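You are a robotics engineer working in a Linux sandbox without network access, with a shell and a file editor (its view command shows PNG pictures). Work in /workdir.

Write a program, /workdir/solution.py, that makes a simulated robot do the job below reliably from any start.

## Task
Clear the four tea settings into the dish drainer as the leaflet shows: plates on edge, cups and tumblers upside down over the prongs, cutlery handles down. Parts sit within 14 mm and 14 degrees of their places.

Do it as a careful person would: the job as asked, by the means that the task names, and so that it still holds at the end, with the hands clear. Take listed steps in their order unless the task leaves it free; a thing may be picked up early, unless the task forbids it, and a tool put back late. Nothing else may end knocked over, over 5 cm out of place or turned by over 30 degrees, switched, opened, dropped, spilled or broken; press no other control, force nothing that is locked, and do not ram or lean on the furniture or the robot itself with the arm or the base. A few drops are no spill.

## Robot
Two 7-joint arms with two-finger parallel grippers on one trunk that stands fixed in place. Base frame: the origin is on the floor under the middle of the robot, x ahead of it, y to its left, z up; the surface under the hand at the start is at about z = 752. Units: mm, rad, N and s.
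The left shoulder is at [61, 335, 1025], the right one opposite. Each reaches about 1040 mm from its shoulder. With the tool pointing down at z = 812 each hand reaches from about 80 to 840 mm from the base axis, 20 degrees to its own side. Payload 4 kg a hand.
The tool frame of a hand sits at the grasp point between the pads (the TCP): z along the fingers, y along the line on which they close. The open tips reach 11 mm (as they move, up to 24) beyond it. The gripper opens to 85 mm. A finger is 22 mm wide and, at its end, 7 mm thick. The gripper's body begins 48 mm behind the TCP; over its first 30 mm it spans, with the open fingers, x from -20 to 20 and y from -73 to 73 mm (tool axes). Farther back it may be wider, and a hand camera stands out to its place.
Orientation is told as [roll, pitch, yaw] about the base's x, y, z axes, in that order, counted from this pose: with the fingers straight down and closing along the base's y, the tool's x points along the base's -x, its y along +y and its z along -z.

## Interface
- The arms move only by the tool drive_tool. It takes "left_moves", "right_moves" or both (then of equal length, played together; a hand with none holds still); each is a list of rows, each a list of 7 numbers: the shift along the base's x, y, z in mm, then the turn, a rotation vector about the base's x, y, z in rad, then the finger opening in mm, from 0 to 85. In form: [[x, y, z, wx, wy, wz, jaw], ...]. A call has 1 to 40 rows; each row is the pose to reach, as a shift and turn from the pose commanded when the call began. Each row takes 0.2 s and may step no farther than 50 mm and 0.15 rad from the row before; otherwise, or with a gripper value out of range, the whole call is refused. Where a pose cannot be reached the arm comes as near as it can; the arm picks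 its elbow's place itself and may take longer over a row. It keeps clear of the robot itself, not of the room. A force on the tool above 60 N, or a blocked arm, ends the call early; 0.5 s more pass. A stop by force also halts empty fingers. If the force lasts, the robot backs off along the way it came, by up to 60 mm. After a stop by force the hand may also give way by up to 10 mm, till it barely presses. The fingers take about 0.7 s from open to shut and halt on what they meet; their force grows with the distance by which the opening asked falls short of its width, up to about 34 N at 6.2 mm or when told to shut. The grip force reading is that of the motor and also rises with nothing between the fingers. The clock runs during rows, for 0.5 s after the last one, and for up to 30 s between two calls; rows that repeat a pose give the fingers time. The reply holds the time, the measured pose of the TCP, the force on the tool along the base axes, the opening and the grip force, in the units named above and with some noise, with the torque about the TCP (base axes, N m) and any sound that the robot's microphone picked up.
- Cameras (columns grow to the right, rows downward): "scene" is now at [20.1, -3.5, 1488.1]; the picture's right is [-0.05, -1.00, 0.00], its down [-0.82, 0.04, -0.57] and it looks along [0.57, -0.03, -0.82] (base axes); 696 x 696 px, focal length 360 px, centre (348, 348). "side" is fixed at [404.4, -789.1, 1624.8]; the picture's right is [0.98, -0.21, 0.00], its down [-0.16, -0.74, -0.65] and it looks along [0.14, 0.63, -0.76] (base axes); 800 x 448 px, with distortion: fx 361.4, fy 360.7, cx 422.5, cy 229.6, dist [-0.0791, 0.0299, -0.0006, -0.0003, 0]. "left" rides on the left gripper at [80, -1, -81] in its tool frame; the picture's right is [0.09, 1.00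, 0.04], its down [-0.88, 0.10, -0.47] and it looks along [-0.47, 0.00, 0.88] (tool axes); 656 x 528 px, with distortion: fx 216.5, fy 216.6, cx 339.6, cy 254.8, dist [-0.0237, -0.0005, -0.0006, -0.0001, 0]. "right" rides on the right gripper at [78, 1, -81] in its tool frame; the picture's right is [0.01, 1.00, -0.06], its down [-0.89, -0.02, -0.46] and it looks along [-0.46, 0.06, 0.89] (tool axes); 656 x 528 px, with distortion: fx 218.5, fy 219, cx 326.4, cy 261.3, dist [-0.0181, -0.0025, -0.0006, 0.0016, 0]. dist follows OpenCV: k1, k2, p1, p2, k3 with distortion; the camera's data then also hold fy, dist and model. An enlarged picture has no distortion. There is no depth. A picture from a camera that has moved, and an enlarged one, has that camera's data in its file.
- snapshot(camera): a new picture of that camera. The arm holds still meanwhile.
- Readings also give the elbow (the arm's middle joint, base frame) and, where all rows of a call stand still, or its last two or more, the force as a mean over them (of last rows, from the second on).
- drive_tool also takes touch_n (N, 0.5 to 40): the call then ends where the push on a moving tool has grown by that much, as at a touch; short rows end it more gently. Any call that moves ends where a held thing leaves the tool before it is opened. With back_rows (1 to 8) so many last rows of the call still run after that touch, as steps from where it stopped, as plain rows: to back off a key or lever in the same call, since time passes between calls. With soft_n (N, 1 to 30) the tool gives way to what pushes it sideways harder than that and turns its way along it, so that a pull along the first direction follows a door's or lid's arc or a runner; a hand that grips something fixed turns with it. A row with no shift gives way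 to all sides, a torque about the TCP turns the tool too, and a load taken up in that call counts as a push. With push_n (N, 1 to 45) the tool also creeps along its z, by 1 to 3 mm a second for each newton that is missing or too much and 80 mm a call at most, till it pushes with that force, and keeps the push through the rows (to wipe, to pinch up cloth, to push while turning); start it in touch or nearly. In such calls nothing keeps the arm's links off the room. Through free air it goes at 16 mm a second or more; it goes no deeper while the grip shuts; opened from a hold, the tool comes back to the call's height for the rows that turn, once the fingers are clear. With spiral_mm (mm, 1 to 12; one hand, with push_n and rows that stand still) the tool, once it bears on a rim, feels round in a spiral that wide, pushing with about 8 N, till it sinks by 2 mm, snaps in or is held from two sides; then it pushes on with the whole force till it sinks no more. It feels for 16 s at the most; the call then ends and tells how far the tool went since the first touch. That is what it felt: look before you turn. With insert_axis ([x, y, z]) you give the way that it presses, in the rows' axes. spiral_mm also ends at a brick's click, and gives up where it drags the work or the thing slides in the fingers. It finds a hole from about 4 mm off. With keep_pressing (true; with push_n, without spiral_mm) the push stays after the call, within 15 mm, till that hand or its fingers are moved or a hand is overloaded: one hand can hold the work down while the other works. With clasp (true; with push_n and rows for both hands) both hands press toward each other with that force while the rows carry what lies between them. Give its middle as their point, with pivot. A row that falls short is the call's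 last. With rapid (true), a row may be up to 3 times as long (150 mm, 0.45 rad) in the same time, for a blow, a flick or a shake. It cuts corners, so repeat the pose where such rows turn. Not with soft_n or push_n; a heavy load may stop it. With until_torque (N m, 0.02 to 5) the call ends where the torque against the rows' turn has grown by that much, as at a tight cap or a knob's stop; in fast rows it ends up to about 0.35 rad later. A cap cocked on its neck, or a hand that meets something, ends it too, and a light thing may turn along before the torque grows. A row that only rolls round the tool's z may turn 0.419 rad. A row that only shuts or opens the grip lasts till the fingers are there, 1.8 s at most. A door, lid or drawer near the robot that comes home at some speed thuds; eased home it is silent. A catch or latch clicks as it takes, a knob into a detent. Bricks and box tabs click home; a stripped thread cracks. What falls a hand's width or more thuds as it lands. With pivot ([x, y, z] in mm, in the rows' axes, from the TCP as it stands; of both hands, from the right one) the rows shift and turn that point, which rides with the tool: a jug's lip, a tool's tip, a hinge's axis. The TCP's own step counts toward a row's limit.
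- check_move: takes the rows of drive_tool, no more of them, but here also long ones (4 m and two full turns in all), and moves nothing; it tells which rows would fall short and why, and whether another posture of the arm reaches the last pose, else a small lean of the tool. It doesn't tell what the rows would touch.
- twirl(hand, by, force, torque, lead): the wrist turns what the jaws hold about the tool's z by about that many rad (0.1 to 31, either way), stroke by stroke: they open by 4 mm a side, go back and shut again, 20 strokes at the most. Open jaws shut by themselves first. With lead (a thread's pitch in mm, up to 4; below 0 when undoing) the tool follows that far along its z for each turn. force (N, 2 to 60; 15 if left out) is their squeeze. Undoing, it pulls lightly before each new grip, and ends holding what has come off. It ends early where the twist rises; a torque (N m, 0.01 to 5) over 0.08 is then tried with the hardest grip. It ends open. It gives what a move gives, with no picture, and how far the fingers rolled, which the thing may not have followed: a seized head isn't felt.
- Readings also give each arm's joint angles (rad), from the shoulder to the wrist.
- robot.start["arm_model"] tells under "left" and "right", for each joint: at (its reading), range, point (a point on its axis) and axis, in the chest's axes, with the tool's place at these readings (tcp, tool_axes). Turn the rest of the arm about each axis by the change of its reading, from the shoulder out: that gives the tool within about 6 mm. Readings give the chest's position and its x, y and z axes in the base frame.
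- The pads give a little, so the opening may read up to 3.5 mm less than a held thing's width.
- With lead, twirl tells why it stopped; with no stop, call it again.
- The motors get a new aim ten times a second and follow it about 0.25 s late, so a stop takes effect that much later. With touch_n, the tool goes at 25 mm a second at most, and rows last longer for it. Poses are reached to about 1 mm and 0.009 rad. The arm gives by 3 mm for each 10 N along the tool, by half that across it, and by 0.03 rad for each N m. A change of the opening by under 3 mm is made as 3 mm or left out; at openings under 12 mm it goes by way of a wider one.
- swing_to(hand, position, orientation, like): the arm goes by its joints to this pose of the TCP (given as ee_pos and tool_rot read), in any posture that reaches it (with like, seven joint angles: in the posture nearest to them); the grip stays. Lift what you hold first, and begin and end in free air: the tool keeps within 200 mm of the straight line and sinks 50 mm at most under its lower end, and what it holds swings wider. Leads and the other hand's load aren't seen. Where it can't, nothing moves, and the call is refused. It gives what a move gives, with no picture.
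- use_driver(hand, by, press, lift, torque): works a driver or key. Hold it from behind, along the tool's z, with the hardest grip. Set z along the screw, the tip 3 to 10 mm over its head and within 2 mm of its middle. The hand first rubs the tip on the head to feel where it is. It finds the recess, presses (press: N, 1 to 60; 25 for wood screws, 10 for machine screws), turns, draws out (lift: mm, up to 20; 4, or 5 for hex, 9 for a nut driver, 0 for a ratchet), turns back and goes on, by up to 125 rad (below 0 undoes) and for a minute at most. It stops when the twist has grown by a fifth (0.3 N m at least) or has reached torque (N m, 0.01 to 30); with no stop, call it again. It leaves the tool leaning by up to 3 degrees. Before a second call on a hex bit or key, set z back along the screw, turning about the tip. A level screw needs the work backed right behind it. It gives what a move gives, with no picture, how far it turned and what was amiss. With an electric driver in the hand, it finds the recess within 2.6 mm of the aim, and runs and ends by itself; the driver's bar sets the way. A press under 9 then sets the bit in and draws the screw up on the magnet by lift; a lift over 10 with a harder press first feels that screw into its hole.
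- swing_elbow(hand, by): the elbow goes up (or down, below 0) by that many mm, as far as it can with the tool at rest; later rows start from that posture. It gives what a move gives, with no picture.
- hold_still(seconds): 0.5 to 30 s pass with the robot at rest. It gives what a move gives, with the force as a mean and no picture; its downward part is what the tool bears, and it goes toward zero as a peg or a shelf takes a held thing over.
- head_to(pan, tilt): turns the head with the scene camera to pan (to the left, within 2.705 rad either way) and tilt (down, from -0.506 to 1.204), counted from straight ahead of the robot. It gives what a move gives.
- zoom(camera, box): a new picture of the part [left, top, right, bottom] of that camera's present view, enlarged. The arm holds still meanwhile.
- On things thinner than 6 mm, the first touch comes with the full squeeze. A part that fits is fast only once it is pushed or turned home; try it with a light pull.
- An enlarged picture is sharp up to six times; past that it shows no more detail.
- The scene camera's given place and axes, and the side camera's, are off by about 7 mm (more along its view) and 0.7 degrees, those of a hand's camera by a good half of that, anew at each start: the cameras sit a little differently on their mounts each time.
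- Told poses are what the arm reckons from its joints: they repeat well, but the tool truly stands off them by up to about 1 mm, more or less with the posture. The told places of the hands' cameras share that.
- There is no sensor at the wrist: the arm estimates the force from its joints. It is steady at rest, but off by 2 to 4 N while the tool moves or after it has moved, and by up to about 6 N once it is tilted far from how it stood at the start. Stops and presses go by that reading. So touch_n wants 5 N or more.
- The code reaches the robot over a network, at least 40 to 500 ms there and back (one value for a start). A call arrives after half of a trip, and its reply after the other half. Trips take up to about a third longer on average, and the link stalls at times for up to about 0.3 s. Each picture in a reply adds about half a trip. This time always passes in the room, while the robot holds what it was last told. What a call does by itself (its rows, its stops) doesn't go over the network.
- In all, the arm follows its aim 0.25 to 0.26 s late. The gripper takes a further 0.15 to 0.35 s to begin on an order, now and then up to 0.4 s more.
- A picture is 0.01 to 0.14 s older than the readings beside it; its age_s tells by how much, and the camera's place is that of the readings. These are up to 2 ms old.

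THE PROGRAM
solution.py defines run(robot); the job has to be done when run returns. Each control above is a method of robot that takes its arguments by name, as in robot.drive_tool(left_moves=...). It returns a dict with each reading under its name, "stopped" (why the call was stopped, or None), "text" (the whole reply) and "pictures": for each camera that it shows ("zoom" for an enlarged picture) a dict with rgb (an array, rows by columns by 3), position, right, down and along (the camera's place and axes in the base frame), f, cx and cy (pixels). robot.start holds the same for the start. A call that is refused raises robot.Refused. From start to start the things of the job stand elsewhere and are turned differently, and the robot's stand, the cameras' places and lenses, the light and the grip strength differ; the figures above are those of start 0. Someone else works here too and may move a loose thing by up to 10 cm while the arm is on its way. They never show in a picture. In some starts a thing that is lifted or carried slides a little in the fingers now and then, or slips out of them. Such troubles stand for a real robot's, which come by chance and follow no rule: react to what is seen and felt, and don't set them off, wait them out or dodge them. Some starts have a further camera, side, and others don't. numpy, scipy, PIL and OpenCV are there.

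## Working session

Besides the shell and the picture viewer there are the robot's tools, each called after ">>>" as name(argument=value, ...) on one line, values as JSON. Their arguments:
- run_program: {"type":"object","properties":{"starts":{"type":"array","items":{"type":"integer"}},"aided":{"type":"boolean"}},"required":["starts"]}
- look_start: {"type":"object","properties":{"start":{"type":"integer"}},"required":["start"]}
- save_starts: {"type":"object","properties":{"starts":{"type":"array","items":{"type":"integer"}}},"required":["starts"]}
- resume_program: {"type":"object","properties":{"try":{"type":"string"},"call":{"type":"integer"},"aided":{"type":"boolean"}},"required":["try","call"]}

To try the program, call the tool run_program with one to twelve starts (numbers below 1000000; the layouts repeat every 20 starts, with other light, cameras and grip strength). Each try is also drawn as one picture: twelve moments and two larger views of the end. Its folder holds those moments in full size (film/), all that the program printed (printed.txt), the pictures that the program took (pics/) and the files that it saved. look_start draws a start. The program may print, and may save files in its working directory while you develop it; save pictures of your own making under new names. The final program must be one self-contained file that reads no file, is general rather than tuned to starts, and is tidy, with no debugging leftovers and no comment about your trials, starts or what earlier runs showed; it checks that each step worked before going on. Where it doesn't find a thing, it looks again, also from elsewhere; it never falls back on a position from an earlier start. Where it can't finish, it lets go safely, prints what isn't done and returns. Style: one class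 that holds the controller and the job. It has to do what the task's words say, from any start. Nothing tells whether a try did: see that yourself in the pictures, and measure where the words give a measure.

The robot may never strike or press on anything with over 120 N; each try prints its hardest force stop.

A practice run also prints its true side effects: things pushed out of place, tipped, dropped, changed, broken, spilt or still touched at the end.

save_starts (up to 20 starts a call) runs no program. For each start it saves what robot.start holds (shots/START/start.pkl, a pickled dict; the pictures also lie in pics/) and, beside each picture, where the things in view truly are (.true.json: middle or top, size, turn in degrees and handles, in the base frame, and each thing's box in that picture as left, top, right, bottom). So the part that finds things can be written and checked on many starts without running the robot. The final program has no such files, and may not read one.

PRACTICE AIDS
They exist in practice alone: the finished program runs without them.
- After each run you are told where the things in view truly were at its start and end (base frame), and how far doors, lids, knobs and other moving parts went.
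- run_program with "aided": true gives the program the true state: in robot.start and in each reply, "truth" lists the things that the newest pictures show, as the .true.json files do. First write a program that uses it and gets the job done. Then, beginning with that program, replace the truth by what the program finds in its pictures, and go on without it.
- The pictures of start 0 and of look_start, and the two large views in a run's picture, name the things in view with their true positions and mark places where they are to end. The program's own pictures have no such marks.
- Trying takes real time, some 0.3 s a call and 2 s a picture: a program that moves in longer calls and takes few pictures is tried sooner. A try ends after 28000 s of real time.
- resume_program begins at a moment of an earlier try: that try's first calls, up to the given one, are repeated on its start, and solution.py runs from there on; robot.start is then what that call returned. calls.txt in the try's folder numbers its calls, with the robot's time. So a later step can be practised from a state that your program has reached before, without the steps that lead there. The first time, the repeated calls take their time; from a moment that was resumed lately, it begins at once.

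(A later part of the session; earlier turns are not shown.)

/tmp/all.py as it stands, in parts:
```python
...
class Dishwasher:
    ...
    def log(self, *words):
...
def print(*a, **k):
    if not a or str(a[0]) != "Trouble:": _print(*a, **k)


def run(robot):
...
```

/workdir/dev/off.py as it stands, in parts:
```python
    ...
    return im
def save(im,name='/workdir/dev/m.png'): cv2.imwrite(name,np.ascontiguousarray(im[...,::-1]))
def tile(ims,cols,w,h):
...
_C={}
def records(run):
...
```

```bash
cd /workdir && ls runs/040_start10/pics | head -12; python3 - <<'P'
import re
C=[l.split() for l in open('runs/040_start10/calls.txt')]
n=0
for c in C:
    if c[-1] in('zoom','snapshot'):
        n+=1
        if 143<int(c[0])<176: print(c,n)
P
```

```text
000_left.json
000_left.png
000_right.json
000_right.png
000_scene.json
000_scene.png
000_side.json
000_side.png
005_scene.json
005_scene.png
006_zoom.json
006_zoom.png
['145', '218.7', 's', 'zoom'] 50
['148', '222.3', 's', 'zoom'] 51
['157', '241.4', 's', 'zoom'] 52
['158', '241.6', 's', 'zoom'] 53
['159', '241.7', 's', 'zoom'] 54
['160', '241.8', 's', 'zoom'] 55
['161', '241.9', 's', 'zoom'] 56
['162', '242.1', 's', 'zoom'] 57
['163', '242.2', 's', 'zoom'] 58
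['164', '242.3', 's', 'zoom'] 59
['167', '248.0', 's', 'zoom'] 60
['170', '251.0', 's', 'zoom'] 61
['173', '255.5', 's', 'zoom'] 62
```

```bash
cd /workdir && cat > dev/pz.py <<'P'
# python3 dev/pz.py COLS RUNsSTART:call ...  raw pictures of a final-build run -> dev/m.png
import sys,glob,cv2,numpy as np
cols=int(sys.argv[1]); ims=[]
for a in sys.argv[2:]:
    if ':' in a: run,a=a.split(':'); run=run.replace('s','_start')
    f=glob.glob('/workdir/runs/%s/pics/%03d_*.png'%(run,int(a)))[0]
    im=cv2.imread(f); w=min(660,1800//cols); im=cv2.resize(np.clip(im*1.25,0,255).astype(np.uint8),(w,w*530//660),interpolation=cv2.INTER_AREA)
    cv2.putText(im,run[9:]+':'+a,(5,18),0,.6,(0,255,255),2); ims.append(im)
while len(ims)%cols: ims.append(ims[0]*0)
cv2.imwrite('/workdir/dev/m.png',np.vstack([np.hstack(ims[i:i+cols]) for i in range(0,len(ims),cols)]))
P
ls runs/040_start10/pics | grep png | sed -n 50,72p | tr '\n' ' '; python3 dev/pz.py 2 040s10:145 167 170 173
```

```text
1048_zoom.png 1049_zoom.png 1052_zoom.png 1055_zoom.png 1066_zoom.png 1067_zoom.png 1068_zoom.png 1077_zoom.png 1078_zoom.png 1079_zoom.png 1089_zoom.png 1090_zoom.png 1093_zoom.png 1096_zoom.png 109_zoom.png 110_zoom.png 1113_zoom.png 1114_zoom.png 1115_zoom.png 111_zoom.png 1124_zoom.png 1125_zoom.png 1126_zoom.png Traceback (most recent call last):
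  File "/workdir/dev/pz.py", line 6, in <module>
    f=glob.glob('/workdir/runs/%s/pics/%03d_*.png'%(run,int(a)))[0]
      ~~~~~~~~~~~~~~~~~~~~~~~~~~~~~~~~~~~~~~~~~~~~~~~~~~~~~~~~~~^^^
IndexError: list index out of range
```

View /workdir/dev/m.png

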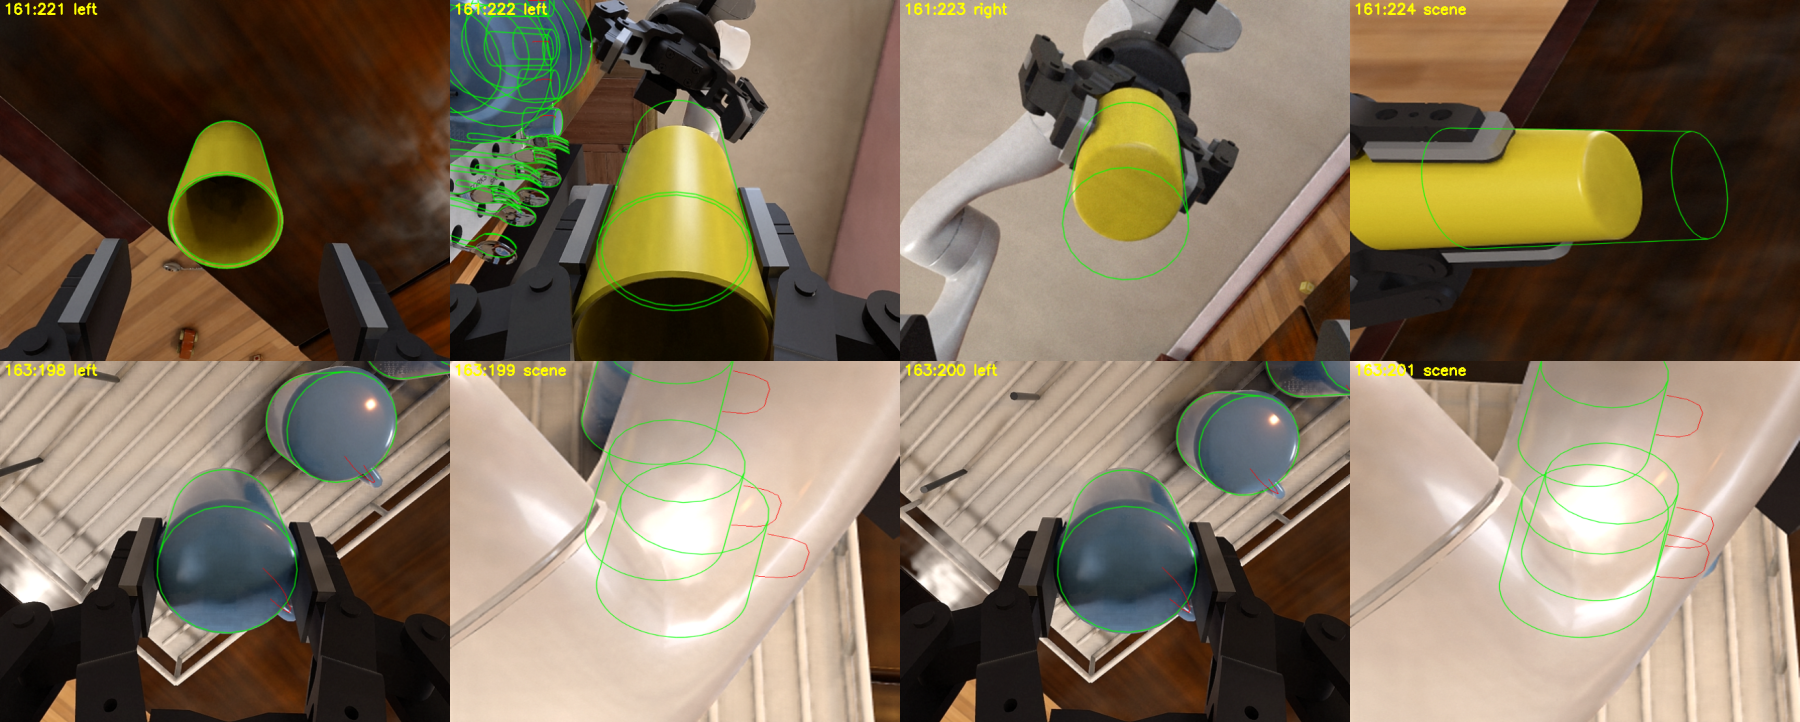

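```bash
cd /workdir && ls runs/040_start10/pics | grep png | sort -n | sed -n 52,70p | tr '\n' ' '; python3 dev/pz.py 2 040s10:146 168 171 174
```

```text
167_zoom.png 169_zoom.png 172_zoom.png 175_zoom.png 186_zoom.png 187_zoom.png 188_zoom.png 189_zoom.png 190_zoom.png 191_zoom.png 192_zoom.png 193_zoom.png 196_zoom.png 200_zoom.png 203_zoom.png 207_zoom.png 208_zoom.png 209_zoom.png 210_zoom.png Traceback (most recent call last):
  File "/workdir/dev/pz.py", line 6, in <module>
    f=glob.glob('/workdir/runs/%s/pics/%03d_*.png'%(run,int(a)))[0]
      ~~~~~~~~~~~~~~~~~~~~~~~~~~~~~~~~~~~~~~~~~~~~~~~~~~~~~~~~~~^^^
IndexError: list index out of range
```

View /workdir/dev/m.png

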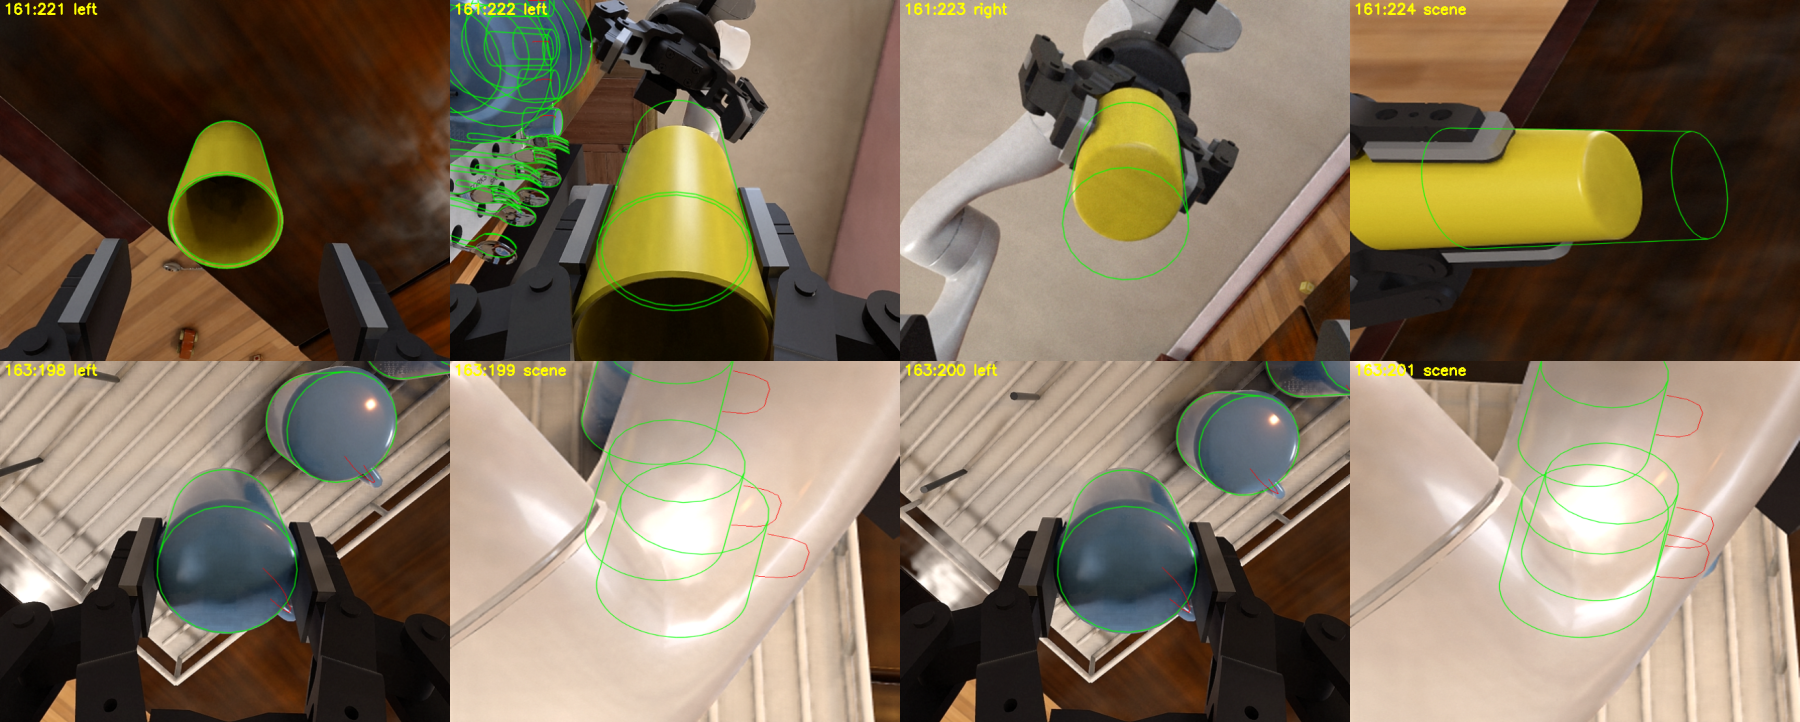

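```bash
cd /workdir && python3 - <<'P'
import re
s=open('dev/pz.py').read()
s=s.replace("f=glob.glob('/workdir/runs/%s/pics/%03d_*.png'%(run,int(a)))[0]","f=sorted(glob.glob('/workdir/runs/%s/pics/*_zoom.png'%run),key=lambda p:int(p.split('/')[-1].split('_')[0]))[int(a)-1]").replace('RUNsSTART:call','RUNsSTART:nth-zoom')
open('dev/pz.py','w').write(s)
P
python3 dev/pz.py 2 040s10:50 60 61 62 && echo ok
```

```text
ok
```

View /workdir/dev/m.png

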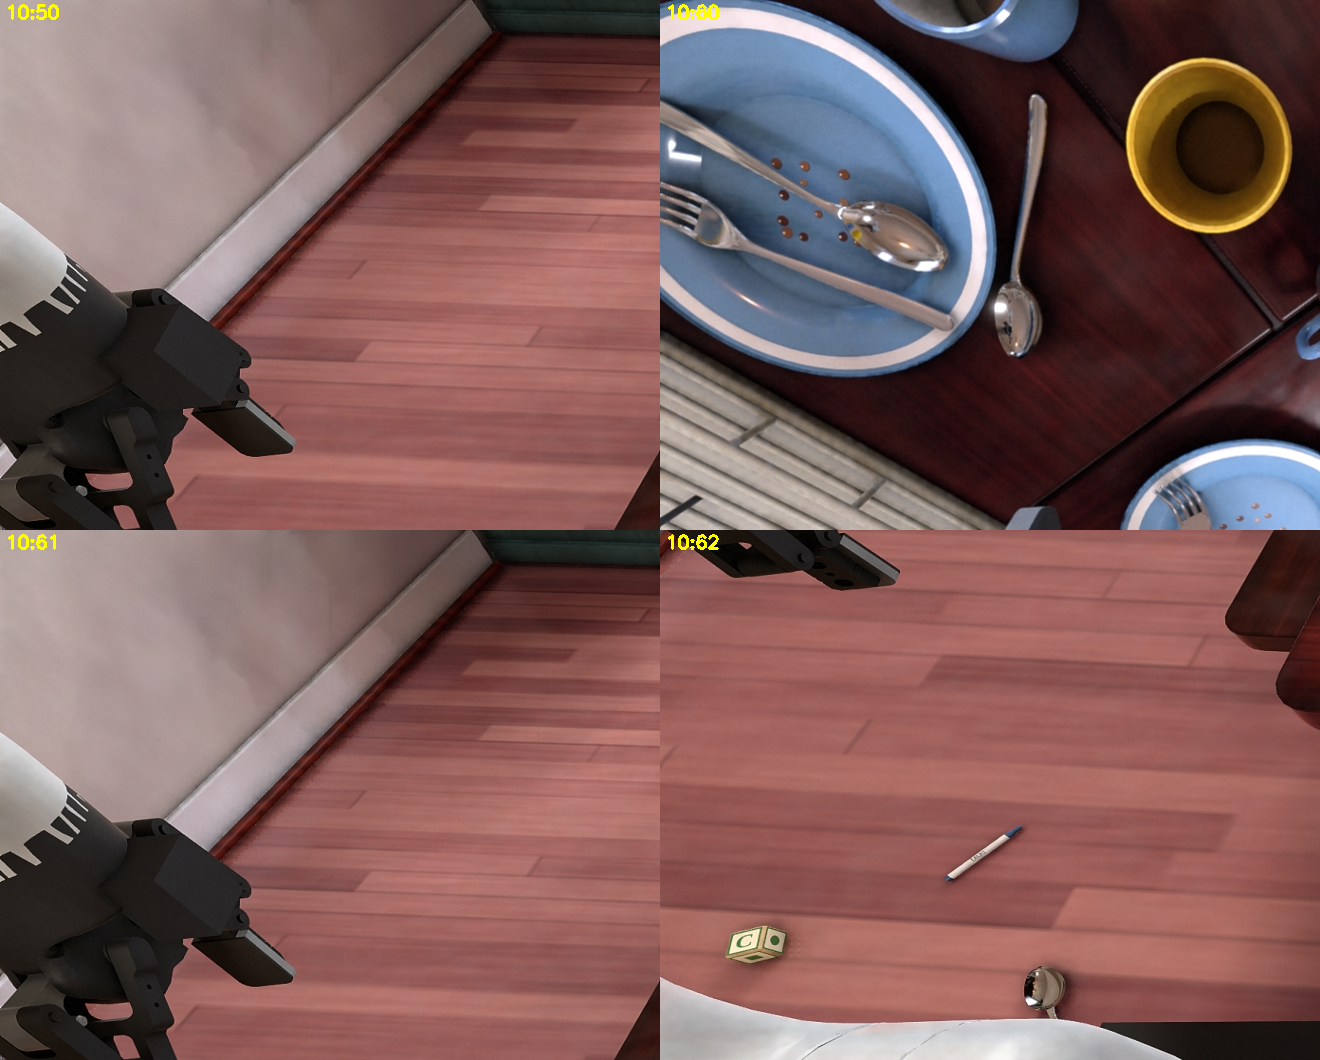

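```bash
cd /workdir && cat dev/seats.py; cat > dev/ends.py <<'P'
# python3 dev/ends.py RUN starts... -> last hand views of each
import sys,glob,cv2,numpy as np
run=sys.argv[1]; ims=[]
for s in sys.argv[2:]:
    F=sorted(glob.glob('/workdir/runs/%s_start%s/pics/*_zoom.png'%(run,s)),key=lambda p:int(p.split('/')[-1].split('_')[0]))
    for f in (F[-8],F[-4],F[-1]):
        im=cv2.imread(f); im=cv2.resize(np.clip(im*1.15,0,255).astype(np.uint8),(600,482),interpolation=cv2.INTER_AREA)
        cv2.putText(im,s+':'+f.split('/')[-1],(5,18),0,.6,(0,255,255),2); ims.append(im)
cv2.imwrite('/workdir/dev/m.png',np.vstack([np.hstack(ims[i:i+3]) for i in range(0,len(ims),3)]))
P
python3 dev/ends.py 040 11 15 && echo ok
```

```text
# seat statistics of a batch, and the true tilts at the end (aided runs)
from off import *
import off,re
np.set_printoptions(precision=1)
A={k:[] for k in KINDS}; T={k:[] for k in KINDS}
for f in sorted(glob.glob('/workdir/runs/'+sys.argv[1]+'/log.txt')):
    run=f.split('/')[-2]
    for l in open(f):
        if ' SEAT ' in l:
            x=np.array(re.findall(r'-?\d+\.\d*',l),float); k=l.split()[2]
            A[k].append((length(x[:3]),length(x[3:]*(1,1,ROLL_TRUST.get(k,1))),*x))
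    r=records(run)[0][-1]; off._C.clear()
    for t in r['truth']:
        if KIND(t): T[KIND(t)].append(t.get('tilt',0))
for k in KINDS:
    a=np.array(A[k]); print(k,len(a),'mm',np.percentile(a[:,0],(50,90,98,100)),'deg',np.percentile(a[:,1],(50,90,98,100)),'mean',a[:,2:].mean(0),'sd',a[:,2:].std(0))
    print('    true tilts',dict(zip(*[x.tolist() for x in np.unique(T[k],return_counts=True)])))
ok
```

View /workdir/dev/m.png

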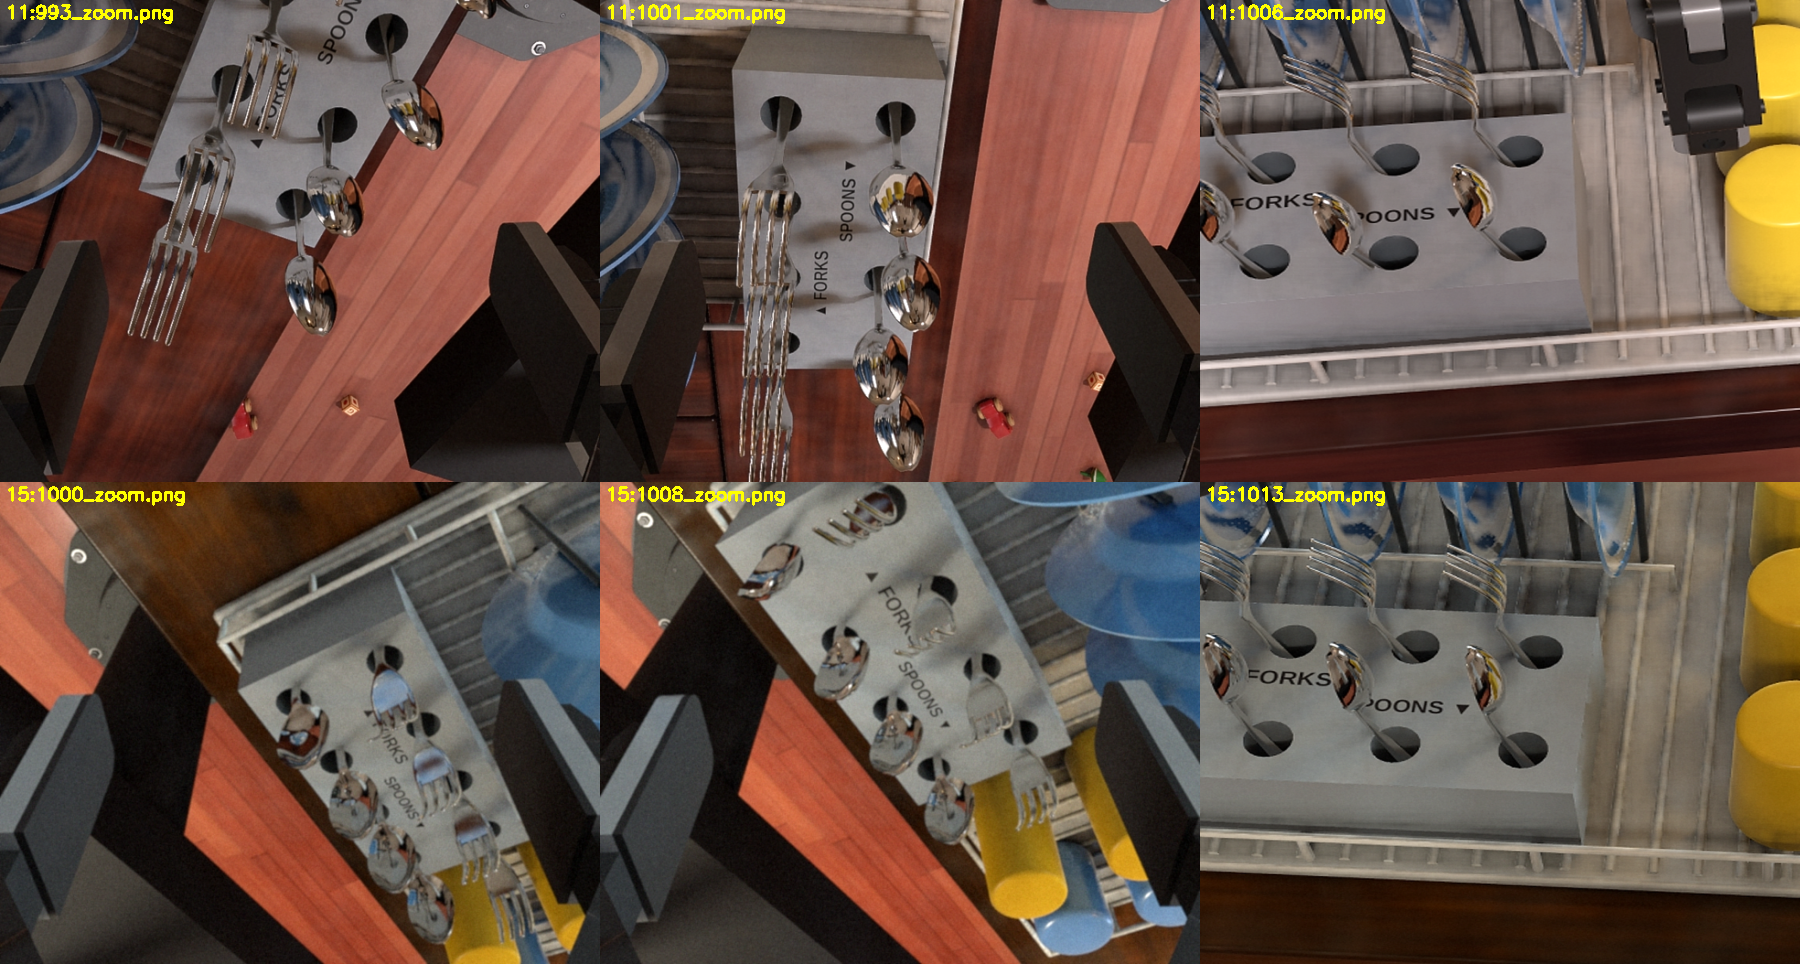

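```bash
cd /workdir && export OMP_NUM_THREADS=1 OPENBLAS_NUM_THREADS=1; cat dev/off.py; cat > dev/t43.py <<'P'
from off import *
import off
for f in sorted(glob.glob('/workdir/runs/039_*/log.txt')):
    run=f.split('/')[-2]
    r=records(run)[0][-1]; off._C.clear()
    R=r['rack']; yaw=np.degrees(np.arctan2(R[1,0],R[0,0]))
    print(run,'%.3f'%r['scale'],[(round((t['yaw']-yaw)%360-180),t['tilt']) for t in r['truth'] if 'spoon' in t['name']])
print([t for t in r['truth'] if 'spoon' in t['name']][:2])
P
cd dev && python3 -W ignore t43.py
```

```text
import pickle,numpy as np,cv2,sys,subprocess,glob,time
src=''.join(open(f).read() for f in sorted(glob.glob('/workdir/src/[a-y]_*.py')))
open('/tmp/all.py','w').write(src+open('/workdir/dev/debug.py').read()); sys.path.insert(0,'/tmp')
from all import *
np.set_printoptions(precision=2,suppress=True,linewidth=170)
def fake(s,D=None):
    st=pickle.load(open(f'/workdir/shots/{s}/start.pkl','rb'))
    d=Dishwasher(Record(start=st))
    if D: d.rack,d.scale,d.table,d.grey,d.camera_error=D['rack'],D['scale'],D['table'],D['grey'],D['err']
    return d
def ortho(d,v,frame,hx,hy,res,tick=10):
    g=d.grid(frame,hx,hy,res); im=np.ascontiguousarray(np.clip(d.sample(v,v.rgb,g)*1.3,0,255).astype(np.uint8)[::-1])
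    for x in range(-int(hx/tick)*tick,int(hx)+1,tick):
        for y in range(-int(hy/tick)*tick,int(hy)+1,tick):
            cv2.drawMarker(im,(int((x+hx)/res),int((hy-y)/res)),(0,255,0) if x and y else (255,255,0),cv2.MARKER_CROSS,7,1)
        cv2.putText(im,str(x),(int((x+hx)/res)-10,12),0,.45,(255,255,255),1)
    return im
def save(im,name='/workdir/dev/m.png'): cv2.imwrite(name,np.ascontiguousarray(im[...,::-1]))
def tile(ims,cols,w,h):
    ims=[cv2.resize(np.clip(i,0,255).astype(np.uint8),(w,h),interpolation=cv2.INTER_AREA) for i in ims]
    while len(ims)%cols: ims.append(ims[0]*0)
    return np.vstack([np.hstack(ims[k:k+cols]) for k in range(0,len(ims),cols)])
def draw(d,v,kind,P,im=None,col=(0,255,0)):
    if im is None: im=np.ascontiguousarray(np.clip(v.rgb*1.2,0,255).astype(np.uint8))
    for l in d.contours(kind,P[None],v.pose[:3,3])[0]:
        cv2.polylines(im,[(d.project(v,carry(P,d.scale*l[0]))*16).astype(np.int32)],False,col,1,cv2.LINE_AA,4)
    return im
def prep(d,v):
    v.rgb=v.rgb.astype(np.float32)
    if not hasattr(v,'arms'): v.arms=[]
    d.prepare(v); return v
KIND=lambda t: next((k for k in ('plate','cup','tumbler','fork','spoon') if k in t['name']),None)
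def tpose(d,t):
    k=KIND(t); c=np.array(t['centre']); yaw=t['yaw']*DEG if 'yaw' in t else 0
    if k in CUTLERY: return pose(c,turn(EZ,yaw)@turn(EY,2.2*DEG))
    if k=='cup': c=c-10.2*d.scale*heading(yaw)
    return pose((c[0],c[1],d.table),turn(EZ,yaw))
_C={}
def records(run):
    if run not in _C:
        R=[]
        with open(f'/workdir/runs/{run}/views.pkl','rb') as f:
            while True:
                try: R.append(pickle.load(f))
                except EOFError: break
        _C[run]=(R,sorted(glob.glob(f'/workdir/runs/{run}/pics/*_zoom.png'),key=lambda p:int(p.split('/')[-1].split('_')[0])))
    return _C[run]
def load(run,n):
    import copy
    R,F=records(run); r=copy.deepcopy(R[n-1]); d=fake(0,r); d.state=r['state']; d.things=r['things']; d.held=r['held']; d.mount=r['mount']; d.furniture=r['furniture']; d.seen=r['truth']
    [vars(t).setdefault("flat",False) for t in d.things]; d.log=lambda *a:print(*a); d.aim={h:d.tool(h) for h in HANDS}
    p=dict(r['picture'],rgb=cv2.imread(F[n-1])[...,::-1]); v=d.view_of(r['camera'],p); d.prepare(v); return d,v
def show(d,v,things=None,mask=True):
    im=np.ascontiguousarray(np.clip(v.rgb*1.25,0,255).astype(np.uint8))
    if mask: im[cv2.morphologyEx((v.clear>5000).astype(np.uint8),cv2.MORPH_GRADIENT,np.ones((2,2)))>0]=(255,0,255)
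    for t in (d.things if things is None else things):
        if t.pose is not None and (d.middle(t)-v.pose[:3,3])@v.pose[:3,2]>40:
            draw(d,v,t.kind,t.pose,im)
            if t.kind=='cup': cv2.polylines(im,[d.project(v,carry(t.pose,d.scale*HANDLE)).astype(np.int32)],False,(255,0,0),1)
    return im
def reload(d,run,n):
    """view n of a run with d's calibration"""
    R,F=records(run); r=R[n-1]; keep=d.state,d.held; d.state,d.held=r['state'],r['held']
    v=d.view_of(r['camera'],dict(r['picture'],rgb=cv2.imread(F[n-1])[...,::-1])); d.state,d.held=keep; return v
def resurvey(run,n,res=None):
    """the survey whose last tile is view n; first survey from dev/res/<res>.pkl or the run's own"""
    d,_=load(run,n); R,F=records(run); d.travel=lambda *a,**k:None; d.plan_parking=lambda *a:0
    def build(n):
        it=iter(range(n-7,n+1)); d.zoom=lambda *a:reload(d,run,next(it)); keep=d.state; d.state=R[n-1]['state']; v=d.survey(); d.state=keep; return v
    if res:
        S=pickle.load(open(f'/workdir/dev/res/{res}.pkl','rb')); d.lens=S['lens']; f=d.first_survey=S['first_survey']; f.rgb=f.rgb.astype(np.float32)
    else:
        import json; J=json.load(open(sorted(glob.glob(f'/workdir/runs/{run}/pics/*_scene.json'))[1])); d.lens['scene']=dict(J,rgb=np.zeros((696,696,3),np.uint8))
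        k=next(r['n'] for r in R[1:] if r['camera']=='scene')+7; d.first_survey=build(k); d.first_survey.things=[t for t in R[k+8]['things'] if t.pose is not None]
    return d,build(n)
def recal(d,run):
    """redo the calibration of an old run with the present code; things move along with the drainer's change"""
    T,S,rack,sc=pickle.load(open('/workdir/dev/cal.pkl','rb'))[run]; R,F=records(run)
    import json; J=json.load(open(sorted(glob.glob(f'/workdir/runs/{run}/pics/*_scene.json'))[1])); d.lens['scene']=dict(R[0]['picture'],f=J['f'],cx=J['cx'],cy=J['cy'],rgb=np.zeros((696,696,3),np.uint8))
    old=d.view_of('scene',d.lens['scene']); P=np.array([d.middle(t) for t in R[22]['things'] if t.kind in ROUND and t.pose is not None]); px=d.project(old,P)
    d.adjust(S); new=d.view_of('scene',d.lens['scene']); rays=np.c_[(px-new.centre)/new.focal,np.ones(len(px))]*800; H=carry(d.rack,d.scale*d.holes())
    d.adjust_head(np.r_[carry(new.pose,rays),H],np.r_[P,H])
_S={}
def first(d,run):
    """gives d the first survey of a run >= 029"""
    import json
    J=json.load(open(sorted(glob.glob(f'/workdir/runs/{run}/pics/*_scene.json'))[1])); d.lens['scene']=dict(J,rgb=np.zeros((696,696,3),np.uint8))
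    if run not in _S:
        _S.clear(); R,F=records(run); k=next(r['n'] for r in R[1:] if r['camera']=='scene'); e,_=load(run,k); e.lens=d.lens; e.travel=lambda *a,**k:None; e.plan_parking=lambda *a:0
        it=iter(range(k,k+8)); e.zoom=lambda *a:reload(e,run,next(it)); v=_S[run]=e.survey(4)
        v.things=[t for t in R[k+17]['things'] if t.pose is not None]
    d.first_survey=_S[run]; d.first_finds=_S[run].things
def resurvey(run,n):
    d,_=load(run,n); R,F=records(run); first(d,run); d.travel=lambda *a,**k:None; d.plan_parking=lambda *a:0; d.nview=n
    it=iter(range(n-7,n+1)); d.zoom=lambda *a:reload(d,run,next(it)); return d,d.survey(4)
039_start160 0.972 [(1, 95), (-9, 95), (-4, 96)]
039_start161 0.985 [(-1, 98), (7, 98), (40, 98)]
039_start162 1.013 [(0, 96), (-2, 96), (2, 94)]
039_start163 0.963 [(-3, 96), (-1, 95), (-5, 95)]
039_start164 1.022 [(-4, 96), (0, 96), (3, 95)]
039_start165 0.981 [(0, 98), (-3, 98), (3, 95)]
039_start166 0.975 [(-1, 97), (0, 96), (-6, 94)]
039_start167 0.980 [(-2, 97), (2, 97), (-19, 97)]
039_start168 0.994 [(-8, 97), (-3, 98), (-17, 93)]
039_start169 1.009 [(2, 97), (1, 96), (86, 90)]
039_start180 0.972 [(-6, 96), (-8, 95), (-3, 97)]
039_start181 0.982 [(8, 97), (15, 97), (4, 98)]
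[{'name': 'coffee spoon', 'centre': [404.0, 64.0, 812.0], 'size': [117.0, 24.0, 12.0], 'yaw': 91.0, 'tilt': 97, 'foot_top_z': [753.0, 871.0], 'handles': [[404.0, 62.0, 795.0]]}, {'name': 'coffee spoon', 'centre': [408.0, 108.0, 812.0], 'size': [117.0, 24.0, 12.0], 'yaw': 98.0, 'tilt': 97, 'foot_top_z': [753.0, 871.0], 'handles': [[408.0, 105.0, 796.0]]}]
```

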